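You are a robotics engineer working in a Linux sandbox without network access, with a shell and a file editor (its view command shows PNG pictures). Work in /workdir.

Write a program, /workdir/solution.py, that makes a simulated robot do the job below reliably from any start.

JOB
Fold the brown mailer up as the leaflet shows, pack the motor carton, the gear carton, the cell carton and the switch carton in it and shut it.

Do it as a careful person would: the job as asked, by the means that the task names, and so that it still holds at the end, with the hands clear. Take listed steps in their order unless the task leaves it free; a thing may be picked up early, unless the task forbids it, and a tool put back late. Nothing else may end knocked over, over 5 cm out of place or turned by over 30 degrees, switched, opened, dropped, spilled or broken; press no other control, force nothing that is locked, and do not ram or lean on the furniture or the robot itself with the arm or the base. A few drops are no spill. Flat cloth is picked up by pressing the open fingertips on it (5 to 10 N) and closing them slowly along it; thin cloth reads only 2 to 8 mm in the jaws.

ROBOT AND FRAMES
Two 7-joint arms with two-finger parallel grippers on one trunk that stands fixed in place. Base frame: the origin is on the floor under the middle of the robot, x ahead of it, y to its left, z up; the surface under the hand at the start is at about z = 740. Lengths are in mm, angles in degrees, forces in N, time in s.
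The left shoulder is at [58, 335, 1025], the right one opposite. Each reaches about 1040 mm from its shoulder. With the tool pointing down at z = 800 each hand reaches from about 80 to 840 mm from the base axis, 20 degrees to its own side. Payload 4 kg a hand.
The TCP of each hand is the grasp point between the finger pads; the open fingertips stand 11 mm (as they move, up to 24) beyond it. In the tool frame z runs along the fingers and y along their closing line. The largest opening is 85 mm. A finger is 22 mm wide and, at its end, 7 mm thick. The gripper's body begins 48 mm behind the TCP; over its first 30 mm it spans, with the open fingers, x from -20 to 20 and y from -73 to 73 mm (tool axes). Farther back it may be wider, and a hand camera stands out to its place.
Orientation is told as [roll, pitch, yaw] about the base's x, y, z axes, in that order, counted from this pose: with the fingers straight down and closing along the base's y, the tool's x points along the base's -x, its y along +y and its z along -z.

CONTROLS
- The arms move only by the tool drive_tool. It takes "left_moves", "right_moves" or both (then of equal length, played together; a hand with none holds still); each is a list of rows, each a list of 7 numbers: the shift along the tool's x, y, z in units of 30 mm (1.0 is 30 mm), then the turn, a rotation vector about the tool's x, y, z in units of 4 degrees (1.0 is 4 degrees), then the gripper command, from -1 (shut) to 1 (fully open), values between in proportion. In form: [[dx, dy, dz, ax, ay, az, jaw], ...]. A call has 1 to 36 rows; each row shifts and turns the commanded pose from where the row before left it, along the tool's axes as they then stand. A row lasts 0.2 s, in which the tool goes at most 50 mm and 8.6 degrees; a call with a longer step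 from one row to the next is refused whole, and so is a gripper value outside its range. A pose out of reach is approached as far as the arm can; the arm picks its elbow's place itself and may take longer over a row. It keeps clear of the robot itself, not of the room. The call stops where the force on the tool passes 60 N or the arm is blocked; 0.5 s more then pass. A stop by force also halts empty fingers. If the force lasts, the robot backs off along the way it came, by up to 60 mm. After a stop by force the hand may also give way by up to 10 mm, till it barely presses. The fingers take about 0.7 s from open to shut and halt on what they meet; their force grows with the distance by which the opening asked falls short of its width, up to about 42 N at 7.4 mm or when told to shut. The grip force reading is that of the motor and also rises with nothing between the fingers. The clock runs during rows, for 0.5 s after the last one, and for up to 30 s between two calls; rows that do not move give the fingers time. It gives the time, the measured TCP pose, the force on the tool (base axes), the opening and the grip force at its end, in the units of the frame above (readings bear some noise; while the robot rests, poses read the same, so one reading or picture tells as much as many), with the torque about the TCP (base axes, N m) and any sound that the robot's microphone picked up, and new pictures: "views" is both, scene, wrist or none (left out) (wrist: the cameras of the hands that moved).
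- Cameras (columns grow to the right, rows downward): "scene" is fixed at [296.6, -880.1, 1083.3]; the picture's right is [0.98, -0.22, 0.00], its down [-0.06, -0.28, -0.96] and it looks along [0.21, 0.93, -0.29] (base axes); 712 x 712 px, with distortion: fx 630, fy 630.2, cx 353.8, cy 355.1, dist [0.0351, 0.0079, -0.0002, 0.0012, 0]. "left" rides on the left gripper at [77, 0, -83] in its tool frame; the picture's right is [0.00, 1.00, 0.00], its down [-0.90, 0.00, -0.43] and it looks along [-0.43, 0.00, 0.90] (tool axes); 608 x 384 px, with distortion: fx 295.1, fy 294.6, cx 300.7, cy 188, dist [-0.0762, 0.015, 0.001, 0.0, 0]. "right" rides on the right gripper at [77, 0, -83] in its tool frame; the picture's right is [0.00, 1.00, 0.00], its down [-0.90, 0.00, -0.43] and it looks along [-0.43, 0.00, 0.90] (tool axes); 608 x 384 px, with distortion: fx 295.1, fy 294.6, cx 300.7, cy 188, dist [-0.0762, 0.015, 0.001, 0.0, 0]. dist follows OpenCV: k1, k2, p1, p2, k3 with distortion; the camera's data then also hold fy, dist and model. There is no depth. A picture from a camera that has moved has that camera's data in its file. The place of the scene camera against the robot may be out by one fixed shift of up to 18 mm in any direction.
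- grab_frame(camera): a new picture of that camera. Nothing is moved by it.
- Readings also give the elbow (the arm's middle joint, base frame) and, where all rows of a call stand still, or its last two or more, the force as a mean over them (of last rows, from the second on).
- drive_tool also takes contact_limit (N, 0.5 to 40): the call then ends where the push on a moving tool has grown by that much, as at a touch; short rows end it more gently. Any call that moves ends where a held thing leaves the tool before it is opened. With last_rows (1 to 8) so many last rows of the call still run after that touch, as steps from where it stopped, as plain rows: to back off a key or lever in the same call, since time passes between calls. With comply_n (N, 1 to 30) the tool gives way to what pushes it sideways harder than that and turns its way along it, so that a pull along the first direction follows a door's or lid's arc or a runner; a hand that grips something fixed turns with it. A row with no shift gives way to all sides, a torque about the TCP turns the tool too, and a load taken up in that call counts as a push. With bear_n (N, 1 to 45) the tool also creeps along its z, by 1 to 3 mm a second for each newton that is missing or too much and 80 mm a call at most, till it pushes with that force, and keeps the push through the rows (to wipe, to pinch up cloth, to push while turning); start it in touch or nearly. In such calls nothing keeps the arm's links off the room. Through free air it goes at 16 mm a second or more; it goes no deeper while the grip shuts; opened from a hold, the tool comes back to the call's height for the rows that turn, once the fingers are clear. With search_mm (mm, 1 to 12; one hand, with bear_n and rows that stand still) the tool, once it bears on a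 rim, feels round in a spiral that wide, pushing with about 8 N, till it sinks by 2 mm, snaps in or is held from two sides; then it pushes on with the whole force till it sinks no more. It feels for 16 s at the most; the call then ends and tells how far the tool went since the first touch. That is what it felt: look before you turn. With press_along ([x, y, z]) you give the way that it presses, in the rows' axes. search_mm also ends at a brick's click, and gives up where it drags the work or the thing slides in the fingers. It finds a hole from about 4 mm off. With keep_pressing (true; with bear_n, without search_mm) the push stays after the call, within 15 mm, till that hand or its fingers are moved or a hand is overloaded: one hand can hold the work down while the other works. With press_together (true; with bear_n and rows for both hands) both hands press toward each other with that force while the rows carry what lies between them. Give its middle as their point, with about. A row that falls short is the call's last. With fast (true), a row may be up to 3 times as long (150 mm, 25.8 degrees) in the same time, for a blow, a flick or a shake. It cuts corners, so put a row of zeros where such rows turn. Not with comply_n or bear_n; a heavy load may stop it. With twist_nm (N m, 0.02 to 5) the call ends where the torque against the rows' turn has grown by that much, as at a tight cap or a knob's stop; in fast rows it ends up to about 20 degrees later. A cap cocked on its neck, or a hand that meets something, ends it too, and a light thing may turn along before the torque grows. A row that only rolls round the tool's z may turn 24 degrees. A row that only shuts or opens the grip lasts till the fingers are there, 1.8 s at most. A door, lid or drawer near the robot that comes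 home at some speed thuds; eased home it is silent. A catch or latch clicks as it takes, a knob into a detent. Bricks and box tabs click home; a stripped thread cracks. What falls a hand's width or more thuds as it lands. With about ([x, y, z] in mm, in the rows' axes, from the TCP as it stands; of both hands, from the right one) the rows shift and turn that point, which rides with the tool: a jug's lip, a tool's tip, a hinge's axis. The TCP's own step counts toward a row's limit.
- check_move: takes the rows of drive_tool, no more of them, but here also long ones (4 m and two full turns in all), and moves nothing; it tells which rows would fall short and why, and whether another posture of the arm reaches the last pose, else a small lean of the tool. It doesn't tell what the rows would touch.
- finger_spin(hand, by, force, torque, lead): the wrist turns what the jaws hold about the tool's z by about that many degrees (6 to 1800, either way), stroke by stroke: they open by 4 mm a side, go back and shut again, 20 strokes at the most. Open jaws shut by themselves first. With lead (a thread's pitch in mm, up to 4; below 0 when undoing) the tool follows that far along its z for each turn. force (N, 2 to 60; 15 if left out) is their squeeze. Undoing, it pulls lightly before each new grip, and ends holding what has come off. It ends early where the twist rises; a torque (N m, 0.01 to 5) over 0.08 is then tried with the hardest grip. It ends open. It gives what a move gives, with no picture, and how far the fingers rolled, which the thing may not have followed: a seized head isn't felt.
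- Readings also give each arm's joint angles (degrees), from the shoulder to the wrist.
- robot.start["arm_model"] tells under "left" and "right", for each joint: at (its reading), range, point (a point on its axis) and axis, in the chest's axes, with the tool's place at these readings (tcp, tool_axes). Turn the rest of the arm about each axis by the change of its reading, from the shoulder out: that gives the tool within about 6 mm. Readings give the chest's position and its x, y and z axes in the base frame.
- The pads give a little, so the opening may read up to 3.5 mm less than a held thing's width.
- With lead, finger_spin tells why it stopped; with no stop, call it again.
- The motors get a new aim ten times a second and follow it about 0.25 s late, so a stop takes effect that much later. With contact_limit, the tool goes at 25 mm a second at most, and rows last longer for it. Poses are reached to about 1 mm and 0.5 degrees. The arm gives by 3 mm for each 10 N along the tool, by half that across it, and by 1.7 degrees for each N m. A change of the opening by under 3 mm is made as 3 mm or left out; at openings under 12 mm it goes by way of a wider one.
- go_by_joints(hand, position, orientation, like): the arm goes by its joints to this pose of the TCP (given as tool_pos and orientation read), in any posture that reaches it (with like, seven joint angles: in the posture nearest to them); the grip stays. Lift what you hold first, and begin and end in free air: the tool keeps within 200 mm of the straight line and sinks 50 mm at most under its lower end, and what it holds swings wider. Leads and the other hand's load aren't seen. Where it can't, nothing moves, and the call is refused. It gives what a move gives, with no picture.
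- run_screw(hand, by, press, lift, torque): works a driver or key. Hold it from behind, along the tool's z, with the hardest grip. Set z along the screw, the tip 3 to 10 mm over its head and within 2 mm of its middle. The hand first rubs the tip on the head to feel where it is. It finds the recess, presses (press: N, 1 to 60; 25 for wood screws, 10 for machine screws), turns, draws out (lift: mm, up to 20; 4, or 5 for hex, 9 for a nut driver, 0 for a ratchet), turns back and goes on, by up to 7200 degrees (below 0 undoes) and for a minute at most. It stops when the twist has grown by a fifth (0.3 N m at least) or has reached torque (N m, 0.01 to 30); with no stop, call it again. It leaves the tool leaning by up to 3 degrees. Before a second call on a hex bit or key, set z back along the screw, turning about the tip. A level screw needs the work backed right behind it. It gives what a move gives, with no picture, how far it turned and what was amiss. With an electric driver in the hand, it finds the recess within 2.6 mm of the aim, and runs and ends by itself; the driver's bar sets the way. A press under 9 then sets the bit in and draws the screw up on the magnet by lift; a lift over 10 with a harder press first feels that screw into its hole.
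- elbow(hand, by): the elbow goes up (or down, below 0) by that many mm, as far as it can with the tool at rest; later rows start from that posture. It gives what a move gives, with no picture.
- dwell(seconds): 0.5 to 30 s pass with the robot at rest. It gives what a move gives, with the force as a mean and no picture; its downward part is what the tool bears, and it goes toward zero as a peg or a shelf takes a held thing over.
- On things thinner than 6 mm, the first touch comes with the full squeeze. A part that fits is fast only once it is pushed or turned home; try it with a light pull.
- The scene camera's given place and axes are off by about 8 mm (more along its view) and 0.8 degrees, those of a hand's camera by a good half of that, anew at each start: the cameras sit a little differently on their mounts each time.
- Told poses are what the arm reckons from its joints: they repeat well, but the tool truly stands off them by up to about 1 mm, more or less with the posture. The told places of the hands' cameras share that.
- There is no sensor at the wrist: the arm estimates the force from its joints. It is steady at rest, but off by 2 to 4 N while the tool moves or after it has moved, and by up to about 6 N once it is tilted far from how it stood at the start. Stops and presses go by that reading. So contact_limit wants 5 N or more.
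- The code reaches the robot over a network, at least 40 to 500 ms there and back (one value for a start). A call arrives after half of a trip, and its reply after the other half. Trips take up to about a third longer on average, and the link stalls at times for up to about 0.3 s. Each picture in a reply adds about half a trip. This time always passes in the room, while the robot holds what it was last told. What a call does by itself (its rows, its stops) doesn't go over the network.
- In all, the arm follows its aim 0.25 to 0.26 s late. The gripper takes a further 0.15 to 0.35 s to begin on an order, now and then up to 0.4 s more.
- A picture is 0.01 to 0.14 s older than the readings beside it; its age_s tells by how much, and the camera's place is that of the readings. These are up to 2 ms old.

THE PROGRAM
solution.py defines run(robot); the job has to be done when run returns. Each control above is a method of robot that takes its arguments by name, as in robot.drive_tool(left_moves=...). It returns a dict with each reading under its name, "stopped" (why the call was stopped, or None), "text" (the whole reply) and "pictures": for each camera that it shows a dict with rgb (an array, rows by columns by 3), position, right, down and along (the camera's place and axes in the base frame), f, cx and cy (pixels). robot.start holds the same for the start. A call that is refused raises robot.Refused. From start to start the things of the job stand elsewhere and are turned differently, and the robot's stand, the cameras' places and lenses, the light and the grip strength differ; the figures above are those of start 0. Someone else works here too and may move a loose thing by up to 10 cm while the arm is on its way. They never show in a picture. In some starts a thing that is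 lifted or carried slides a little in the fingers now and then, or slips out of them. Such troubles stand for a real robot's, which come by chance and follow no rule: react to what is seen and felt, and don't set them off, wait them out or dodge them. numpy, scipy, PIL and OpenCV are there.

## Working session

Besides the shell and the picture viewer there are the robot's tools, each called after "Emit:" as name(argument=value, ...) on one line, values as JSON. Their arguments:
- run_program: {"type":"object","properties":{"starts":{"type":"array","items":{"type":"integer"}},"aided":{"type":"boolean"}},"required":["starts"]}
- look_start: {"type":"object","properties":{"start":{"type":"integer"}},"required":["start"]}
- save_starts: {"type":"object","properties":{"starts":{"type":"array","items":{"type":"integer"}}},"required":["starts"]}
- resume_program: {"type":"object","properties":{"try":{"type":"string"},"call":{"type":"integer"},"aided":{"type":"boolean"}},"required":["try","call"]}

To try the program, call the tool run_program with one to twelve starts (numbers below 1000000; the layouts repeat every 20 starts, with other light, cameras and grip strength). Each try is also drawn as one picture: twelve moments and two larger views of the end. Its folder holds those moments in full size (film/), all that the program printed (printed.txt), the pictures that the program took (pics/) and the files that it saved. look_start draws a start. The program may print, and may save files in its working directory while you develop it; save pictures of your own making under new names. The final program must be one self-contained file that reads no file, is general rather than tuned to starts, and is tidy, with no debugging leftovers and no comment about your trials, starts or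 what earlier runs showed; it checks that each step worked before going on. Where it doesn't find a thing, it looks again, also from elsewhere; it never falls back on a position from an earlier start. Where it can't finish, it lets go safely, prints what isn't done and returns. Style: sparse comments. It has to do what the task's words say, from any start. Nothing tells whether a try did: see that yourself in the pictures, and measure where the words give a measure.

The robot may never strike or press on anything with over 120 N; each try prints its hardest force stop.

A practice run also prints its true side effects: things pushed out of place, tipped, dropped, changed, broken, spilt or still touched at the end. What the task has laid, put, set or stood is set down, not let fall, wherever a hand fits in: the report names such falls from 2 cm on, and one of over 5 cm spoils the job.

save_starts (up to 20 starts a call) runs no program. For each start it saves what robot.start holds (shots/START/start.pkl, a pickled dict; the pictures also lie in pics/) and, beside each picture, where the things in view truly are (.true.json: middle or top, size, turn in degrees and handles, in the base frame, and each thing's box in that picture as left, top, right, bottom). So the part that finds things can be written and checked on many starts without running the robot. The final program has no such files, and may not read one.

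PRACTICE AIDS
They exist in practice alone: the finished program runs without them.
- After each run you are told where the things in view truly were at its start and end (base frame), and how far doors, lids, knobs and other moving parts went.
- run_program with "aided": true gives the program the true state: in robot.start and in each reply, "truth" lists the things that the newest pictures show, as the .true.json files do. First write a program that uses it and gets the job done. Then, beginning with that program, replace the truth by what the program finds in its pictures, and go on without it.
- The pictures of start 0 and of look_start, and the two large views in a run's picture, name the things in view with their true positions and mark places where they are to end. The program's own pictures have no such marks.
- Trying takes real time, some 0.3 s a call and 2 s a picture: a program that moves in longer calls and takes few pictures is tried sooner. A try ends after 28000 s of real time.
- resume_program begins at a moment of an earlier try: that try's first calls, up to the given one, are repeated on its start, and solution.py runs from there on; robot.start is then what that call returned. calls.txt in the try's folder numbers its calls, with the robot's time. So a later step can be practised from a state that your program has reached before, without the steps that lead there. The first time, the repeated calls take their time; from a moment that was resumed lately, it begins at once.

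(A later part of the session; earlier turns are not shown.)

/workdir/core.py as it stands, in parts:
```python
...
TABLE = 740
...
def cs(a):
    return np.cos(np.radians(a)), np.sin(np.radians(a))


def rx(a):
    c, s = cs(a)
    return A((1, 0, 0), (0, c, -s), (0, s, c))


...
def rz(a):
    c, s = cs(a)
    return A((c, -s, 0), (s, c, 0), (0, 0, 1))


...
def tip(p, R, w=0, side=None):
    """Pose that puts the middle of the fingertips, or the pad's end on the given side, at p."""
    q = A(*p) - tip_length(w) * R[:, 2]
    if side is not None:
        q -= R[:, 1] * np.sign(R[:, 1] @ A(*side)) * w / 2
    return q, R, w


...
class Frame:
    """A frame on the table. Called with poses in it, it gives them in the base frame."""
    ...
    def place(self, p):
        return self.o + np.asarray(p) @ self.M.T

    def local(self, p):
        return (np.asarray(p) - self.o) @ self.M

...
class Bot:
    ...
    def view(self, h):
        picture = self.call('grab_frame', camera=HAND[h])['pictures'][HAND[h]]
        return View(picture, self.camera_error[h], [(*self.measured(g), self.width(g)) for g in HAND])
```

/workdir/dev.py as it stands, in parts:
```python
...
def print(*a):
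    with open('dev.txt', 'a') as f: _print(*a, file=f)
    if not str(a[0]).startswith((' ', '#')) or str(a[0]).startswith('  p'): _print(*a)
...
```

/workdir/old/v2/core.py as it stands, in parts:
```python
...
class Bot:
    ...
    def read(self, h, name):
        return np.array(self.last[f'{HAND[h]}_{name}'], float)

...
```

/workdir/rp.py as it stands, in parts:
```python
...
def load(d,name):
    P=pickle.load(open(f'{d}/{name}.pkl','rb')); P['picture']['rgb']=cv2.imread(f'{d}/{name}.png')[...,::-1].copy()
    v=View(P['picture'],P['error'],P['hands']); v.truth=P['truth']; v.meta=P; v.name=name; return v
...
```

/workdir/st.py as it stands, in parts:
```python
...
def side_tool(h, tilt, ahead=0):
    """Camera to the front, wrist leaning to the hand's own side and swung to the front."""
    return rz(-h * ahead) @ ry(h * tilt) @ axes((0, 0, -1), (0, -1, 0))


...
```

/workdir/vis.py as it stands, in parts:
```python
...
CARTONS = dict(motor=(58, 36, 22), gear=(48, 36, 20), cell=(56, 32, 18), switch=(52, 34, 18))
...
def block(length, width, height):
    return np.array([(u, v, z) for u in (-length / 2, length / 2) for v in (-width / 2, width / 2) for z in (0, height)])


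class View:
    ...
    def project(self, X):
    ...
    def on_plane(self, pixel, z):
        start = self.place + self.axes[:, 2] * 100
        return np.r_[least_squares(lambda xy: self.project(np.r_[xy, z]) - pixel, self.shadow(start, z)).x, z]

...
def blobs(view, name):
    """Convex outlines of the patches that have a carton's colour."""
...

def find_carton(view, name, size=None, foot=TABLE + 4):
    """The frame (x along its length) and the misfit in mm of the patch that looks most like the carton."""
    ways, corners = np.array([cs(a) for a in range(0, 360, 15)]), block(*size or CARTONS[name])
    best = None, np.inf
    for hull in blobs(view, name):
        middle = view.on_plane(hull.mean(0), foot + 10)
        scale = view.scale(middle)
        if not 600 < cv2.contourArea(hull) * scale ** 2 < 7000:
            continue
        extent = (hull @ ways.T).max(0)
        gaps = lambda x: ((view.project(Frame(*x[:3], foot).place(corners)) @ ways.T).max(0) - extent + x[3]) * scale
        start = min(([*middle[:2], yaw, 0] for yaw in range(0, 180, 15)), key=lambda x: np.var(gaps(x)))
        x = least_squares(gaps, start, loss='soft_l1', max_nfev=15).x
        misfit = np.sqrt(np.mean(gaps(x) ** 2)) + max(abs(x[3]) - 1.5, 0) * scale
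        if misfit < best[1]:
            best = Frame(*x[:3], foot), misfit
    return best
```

```bash
cd /workdir && cp st.py old/st_043.py && cp vis.py old/vis_043.py && cp core.py old/core_043.py && python3 - <<'E'
s=open('vis.py').read()
i=s.index('def find_carton')
s=s[:i]+'''def outline_gaps(view, corners, hull):
    ways = np.array([cs(a) for a in range(0, 360, 15)]).T
    return (view.project(corners) @ ways).max(0) - (hull @ ways).max(0)


class Carton(Frame):
    """A carton's frame (x along its length), its size as it lies, and how badly the picture fits that, in mm."""

    def __init__(self, x, y, yaw, foot, size, misfit):
        super().__init__(x, y, yaw, foot)
        self.size, self.misfit = size, misfit


def find_carton(views, name, foot=TABLE + 4):
    """The carton, flat or on its side, or None."""
    def fit(view, hull, size):
        def gaps(x):
            return (outline_gaps(view, Frame(*x[:3], foot).place(block(*size)), hull) + x[3]) * scale

        middle = view.on_plane(hull.mean(0), foot + 10)
        scale = view.scale(middle)
        if not 600 < cv2.contourArea(hull) * scale ** 2 < 7000:
            return None
        start = min(([*middle[:2], yaw, 0] for yaw in range(0, 180, 15)), key=lambda x: np.var(gaps(x)))
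        x = least_squares(gaps, start, loss='soft_l1', max_nfev=15).x
        misfit = np.sqrt(np.mean(gaps(x) ** 2)) + max(abs(x[3]) - 1.5, 0) * scale + (size[2] > size[1]) / 2
        return Carton(*x[:3], foot, size, misfit) if misfit < 3 else None

    length, width, height = CARTONS[name]
    fits = [fit(view, hull, size) for view in views for hull in blobs(view, name)
            for size in ((length, width, height), (length, height, width))]
    return min(filter(None, fits), key=lambda C: C.misfit, default=None)


def slide_in_hand(view, name, corners, K):
    """How far along K's y the held carton has slid from these corners in K."""
    def fit(hull):
        def gaps(x):
            return np.r_[outline_gaps(view, K.place(x[:3] + corners @ rx(x[3]).T), hull) + x[4], x / (5, 20, 3, 5, 1)]

        return least_squares(gaps, np.zeros(5), loss='soft_l1', max_nfev=20)

    best = min(map(fit, blobs(view, name)), key=lambda result: result.cost, default=None)
    return best.x[1] if best and best.cost < 25 else 0
'''
open('vis.py','w').write(s)
E
cat > w/t_hand.py <<'E'
import sys; sys.path.insert(0,'/workdir')
from rp import *
import time
_ls=least_squares
for d in sorted(glob.glob('/workdir/runs/043_start4[34589]')):
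    print(d[-2:])
    for f in sorted(glob.glob(d+'/v*.pkl')):
        P=pickle.load(open(f,'rb'))
        if not P['stage'].startswith('pack') or not P['at'].startswith('pack'): continue
        name=P['stage'][4:]; h=P['h']; p,R,w=P['hands'][h<0]; across=name!='cell'; size=CARTONS[name]
        if abs(w-size[across])>5: continue
        v=load(d,f[-8:-4]); q,Q,_=tip((0,2*across,7+across),rx(20*across)@side_tool(h,0),size[across]); M=R@Q.T; yaw=np.degrees(np.arctan2(M[1,0],M[0,0])); o=p-rz(yaw)@q; K=Frame(o[0],o[1],yaw,o[2])
        res=[]
        def least_squares(*a,**k): res.append(_ls(*a,**k)); return res[-1]
        s=slide_in_hand(v,name,block(*size)@rz(90*across).T,K); b=min(res,key=lambda r:r.cost); t=v.truth.get(name+' carton')
        print(' ',v.name,name,b.x,'cost %.1f'%b.cost,'true',K.local(t['centre'])-(0,0,size[2]/2) if t else None)
    least_squares=_ls
    # packed check from look views
    for f in sorted(glob.glob(d+'/s0*.pkl')):
        S=pickle.load(open(f,'rb'))
        if S['stage'].startswith('pack') and len(S['views'])==2:
            V=[load(d,n) for n in S['views']]; out=''; t0=time.time()
            for name in CARTONS:
                C=find_carton(V,name,TABLE+3); t=V[0].truth.get(name+' carton') or V[1].truth.get(name+' carton')
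                if C or t: out+=f" {name}:"+('mf%.1f%s'%(C.misfit,'S'*(C.size[2]>C.size[1]))+(str((C.o[:2]-t['centre'][:2]).round()) if t else '?') if C else 'none')
            print('  look',S['stage'],out,'%.1fs'%(time.time()-t0))
E
python3 w/t_hand.py 2>&1 | cut -c1-150
```

```text
43
Traceback (most recent call last):
  File "/workdir/w/t_hand.py", line 15, in <module>
    s=slide_in_hand(v,name,block(*size)@rz(90*across).T,K); b=min(res,key=lambda r:r.cost); t=v.truth.get(name+' carton')
                                                              ~~~^^^^^^^^^^^^^^^^^^^^^^^^^
ValueError: min() iterable argument is empty
```

```bash
cd /workdir && sed -i 's/^import time$/import time, rp/; s/        def least_squares(\*a,\*\*k): res.append(_ls(\*a,\*\*k)); return res\[-1\]/        rp.least_squares=lambda *a,**k:(res.append(_ls(*a,**k)),res[-1])[1]/; s/^    least_squares=_ls/    rp.least_squares=_ls/' w/t_hand.py && python3 w/t_hand.py 2>&1 | cut -c1-150
```

```text
43
  v021 motor [-0.6  2.8 -1.1 -0.5  0.3] cost 1.2 true [ 0.6 -3.3  0.8]
  v023 motor [-1.1 -2.3  1.9 -1.6  0.5] cost 3.0 true [ 0.2 -3.2  0.2]
  v029 gear [-1.8  1.8 -1.2 -1.1  0.4] cost 1.5 true [-0.5 -2.4 -0.2]
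  v031 gear [-1.2  1.9 -1.  -1.   0.3] cost 2.4 true [-0.2 -2.7 -0. ]
  v037 cell [-1.7  1.3 -1.4 -0.9 -1.1] cost 4.1 true [-0.4 -0.8 -0.1]
  v039 cell [-1.3  0.6 -0.  -0.4 -0.2] cost 3.7 true [ 0.  -1.4 -0.4]
  v045 switch [-0.8  3.3 -3.1 -0.8  0.3] cost 2.0 true [ 0.6 -2.7 -0.8]
  v047 switch [-1.2 -0.4 -0.7 -0.8  0.3] cost 1.8 true [ 0.4 -2.9 -0.4]
  look packmotor  motor:mf0.5[-1.  2.] gear:none cell:none switch:none 0.5s
  look packgear  motor:mf0.5[-1.  1.] gear:mf0.8[0. 1.] cell:none switch:none 1.4s
  look packcell  motor:mf0.5[-1.  1.] gear:mf0.8[1. 1.] cell:mf0.7[-1.  0.] switch:none 1.4s
  look packswitch  motor:mf0.6[-0.  1.] gear:mf0.8[0. 1.] cell:mf0.6[-1.  0.] switch:mf0.5[0. 1.] 0.9s
44
  v021 motor [-0.   2.2 -2.3 -1.   0. ] cost 1.8 true [-0.1 -4.3 -0.5]
  v023 motor [ 0.3 -2.1  0.8 -2.   0.5] cost 2.8 true [ 0.1 -3.7 -0.5]
  v029 gear [-0.6  3.8 -0.8 -1.2  0.1] cost 1.0 true [ 0.6 -2.2  0.5]
  v031 gear [ 0.4  2.8 -0.4 -1.   0.5] cost 2.4 true [ 0.2 -2.5  0.5]
  v037 cell [-0.8  0.3  0.6 -0.7 -0.9] cost 3.3 true [-0.1 -3.1  0.5]
  v039 cell [-0.3  0.5  0.6 -0.8 -0.9] cost 4.7 true [-0.1 -3.   0.7]
  v045 switch [ 0.4  3.2 -1.4 -1.1  0.1] cost 0.9 true [ 0.3 -2.5  0.3]
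  v047 switch [ 0.7 -0.8  1.  -1.2  0.6] cost 2.2 true [ 0.1 -3.3 -0.4]
  look packmotor  motor:mf0.6[-0.  2.] cell:none switch:none 1.5s
  look packgear  motor:mf0.6[0. 1.] gear:mf1.4[2. 1.] cell:none switch:none 1.3s
  look packcell  motor:mf0.5[0. 1.] gear:mf1.3[2. 1.] cell:mf0.4[0. 1.] switch:none 1.9s
  look packswitch  motor:mf0.7[-0.  0.] gear:mf0.8[3. 2.] cell:mf0.5[1. 1.] switch:mf0.7[1. 2.] 2.8s
45
  v023 motor [ 2.   2.8 -3.6 -1.  -0. ] cost 2.6 true [ 0.4  1.4 -0.8]
  v025 motor [ 2.7 -2.6  0.4 -0.2  0.2] cost 9.9 true [ 0.3  2.  -0.9]
  v031 gear [-2.9  2.3 -0.5 -0.7  0.3] cost 1.4 true [ 0.  -0.9  0.4]
  v033 gear [-2.9  2.1 -0.  -1.   0.6] cost 2.0 true [-0.7 -0.8  0.7]
  v039 cell [-3.   0.2 -0.3 -0.7 -0.5] cost 3.0 true [ 0.1 -0.3 -0.6]
  v041 cell [-2.6  0.5 -0.  -2.8 -0.5] cost 4.2 true [-0.3  0.2 -1. ]
  v047 switch [ 2.2  3.5 -3.  -0.8  0. ] cost 2.5 true [-0.   3.1 -1.7]
  v049 switch [ 1.7  2.9 -1.5  0.2  0.2] cost 2.6 true [-0.3  3.8 -0.4]
  look packmotor  motor:mf0.7[-1.  1.] gear:none cell:none switch:none 1.1s
  look packgear  motor:mf0.7[-1.  2.] gear:mf1.2[1. 2.] cell:none switch:none 1.9s
  look packcell  motor:mf0.7[-1.  1.] gear:mf1.2[-0.  2.] cell:mf0.5[-0. -3.] switch:none 1.5s
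  look packswitch  motor:mf0.8[-1.  1.] gear:mf0.7[1. 2.] cell:mf0.5[-1.  1.] switch:mf0.6[0. 1.] 1.6s
48
  v029 motor [-1.3  0.9 -1.6 -1.1  0.4] cost 2.7 true [-0.3 -3.3 -0.2]
  v031 motor [-1.4 -1.2  0.8 -1.6  0.6] cost 30.0 true [-0.4 -3.9 -0.3]
  v037 gear [-1.3  4.3 -2.2 -0.6  0.2] cost 3.6 true [-0.2 -1.4 -0.5]
  v039 gear [-1.2  3.7 -1.4 -1.   0.2] cost 3.0 true [-0.2 -0.8 -0. ]
  v045 cell [-1.6  0.8 -1.1 -2.3 -0.8] cost 5.9 true [-0.1 -1.8  0.8]
  v047 cell [-0.9  0.2 -0.2 -2.9 -0.6] cost 6.0 true [-0.3 -0.9  0.6]
  v053 switch [-1.2  2.8 -2.4 -1.9 -0. ] cost 2.2 true [-1.  -3.4 -0.5]
  v055 switch [-1.6  0.8 -0.7 -1.6  0.3] cost 3.3 true [-1.1 -3.  -0.3]
  look packmotor  motor:mf0.7[ 1. -0.] gear:none cell:none switch:none 0.6s
  look packgear  motor:mf0.6[1. 1.] gear:none cell:none switch:none 0.7s
  look packcell  motor:mf0.5[0. 1.] gear:none cell:mf0.6[0. 0.] switch:none 0.9s
  look packswitch  motor:mf0.6[-0. -4.] gear:mf3.0S[4. 3.] cell:mf0.6[-0. -1.] switch:mf0.6[ 0. -1.] 1.1s
49
  v021 motor [-1.4  1.6 -0.3 -0.3  0.5] cost 1.4 true [-0.3 -3.6 -0.3]
  v023 motor [-2.1 -1.   1.5 -2.   0.9] cost 2.6 true [-1.4 -2.9 -0.3]
  v029 gear [-2.3  2.  -1.4 -0.9  0.5] cost 3.7 true [-0.1 -2.6  0.1]
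  v031 gear [-1.8  1.1 -0.8 -1.5  0.5] cost 2.0 true [ 0.  -2.6  1.1]
  v037 cell [-2.   0.8 -0.7 -2.7 -0.9] cost 5.1 true [0.2 0.1 0.8]
  v039 cell [-2.   0.7 -0.4 -3.7 -0.7] cost 4.9 true [-0.1  0.   0.3]
  v045 switch [-1.9  1.2 -0.4 -1.5  0.2] cost 4.7 true [-0.4 -3.7  0.5]
  v047 switch [-1.7 -1.4  1.5 -1.5  0.5] cost 4.9 true [-0.9 -3.2  0.7]
  look packmotor  motor:mf0.5[-0.  3.] gear:none cell:none switch:none 0.7s
  look packgear  motor:mf0.5[1. 3.] gear:mf1.1[1. 3.] cell:none switch:none 0.9s
  look packcell  motor:mf0.6[0. 3.] gear:mf0.9[1. 2.] cell:mf0.5[-2.  3.] switch:none 1.0s
  look packswitch  motor:mf0.6[1. 3.] gear:mf1.0[1. 3.] cell:mf0.5[-1.  3.] switch:mf0.7[-1.  3.] 1.2s
```

```bash
cd /workdir && cat > w/t2.py <<'E'
import sys; sys.path.insert(0,'/workdir')
from rp import *
d='/workdir/runs/043_start48'; ims=[]
for n in ('v040','v041','v042','v056','v057','v058'):
    v=load(d,n); im=v.rgb.copy()
    for hull in blobs(v,'gear'): cv2.polylines(im,[hull],True,(255,0,255),1)
    C=find_carton([v],'gear',743); print(n,v.meta['at'],C and C.misfit); ims.append(im)
cv2.imwrite('/workdir/w/m.png',np.vstack([np.hstack(ims[:3]),np.hstack(ims[3:])])[...,::-1])
E
python3 w/t2.py
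```

```text
v040 pack:843 0.5875979083744696
v041 look:519 None
v042 look:519 None
v056 pack:843 0.46458327477581046
v057 look:519 2.9612008045358142
v058 look:519 None
```

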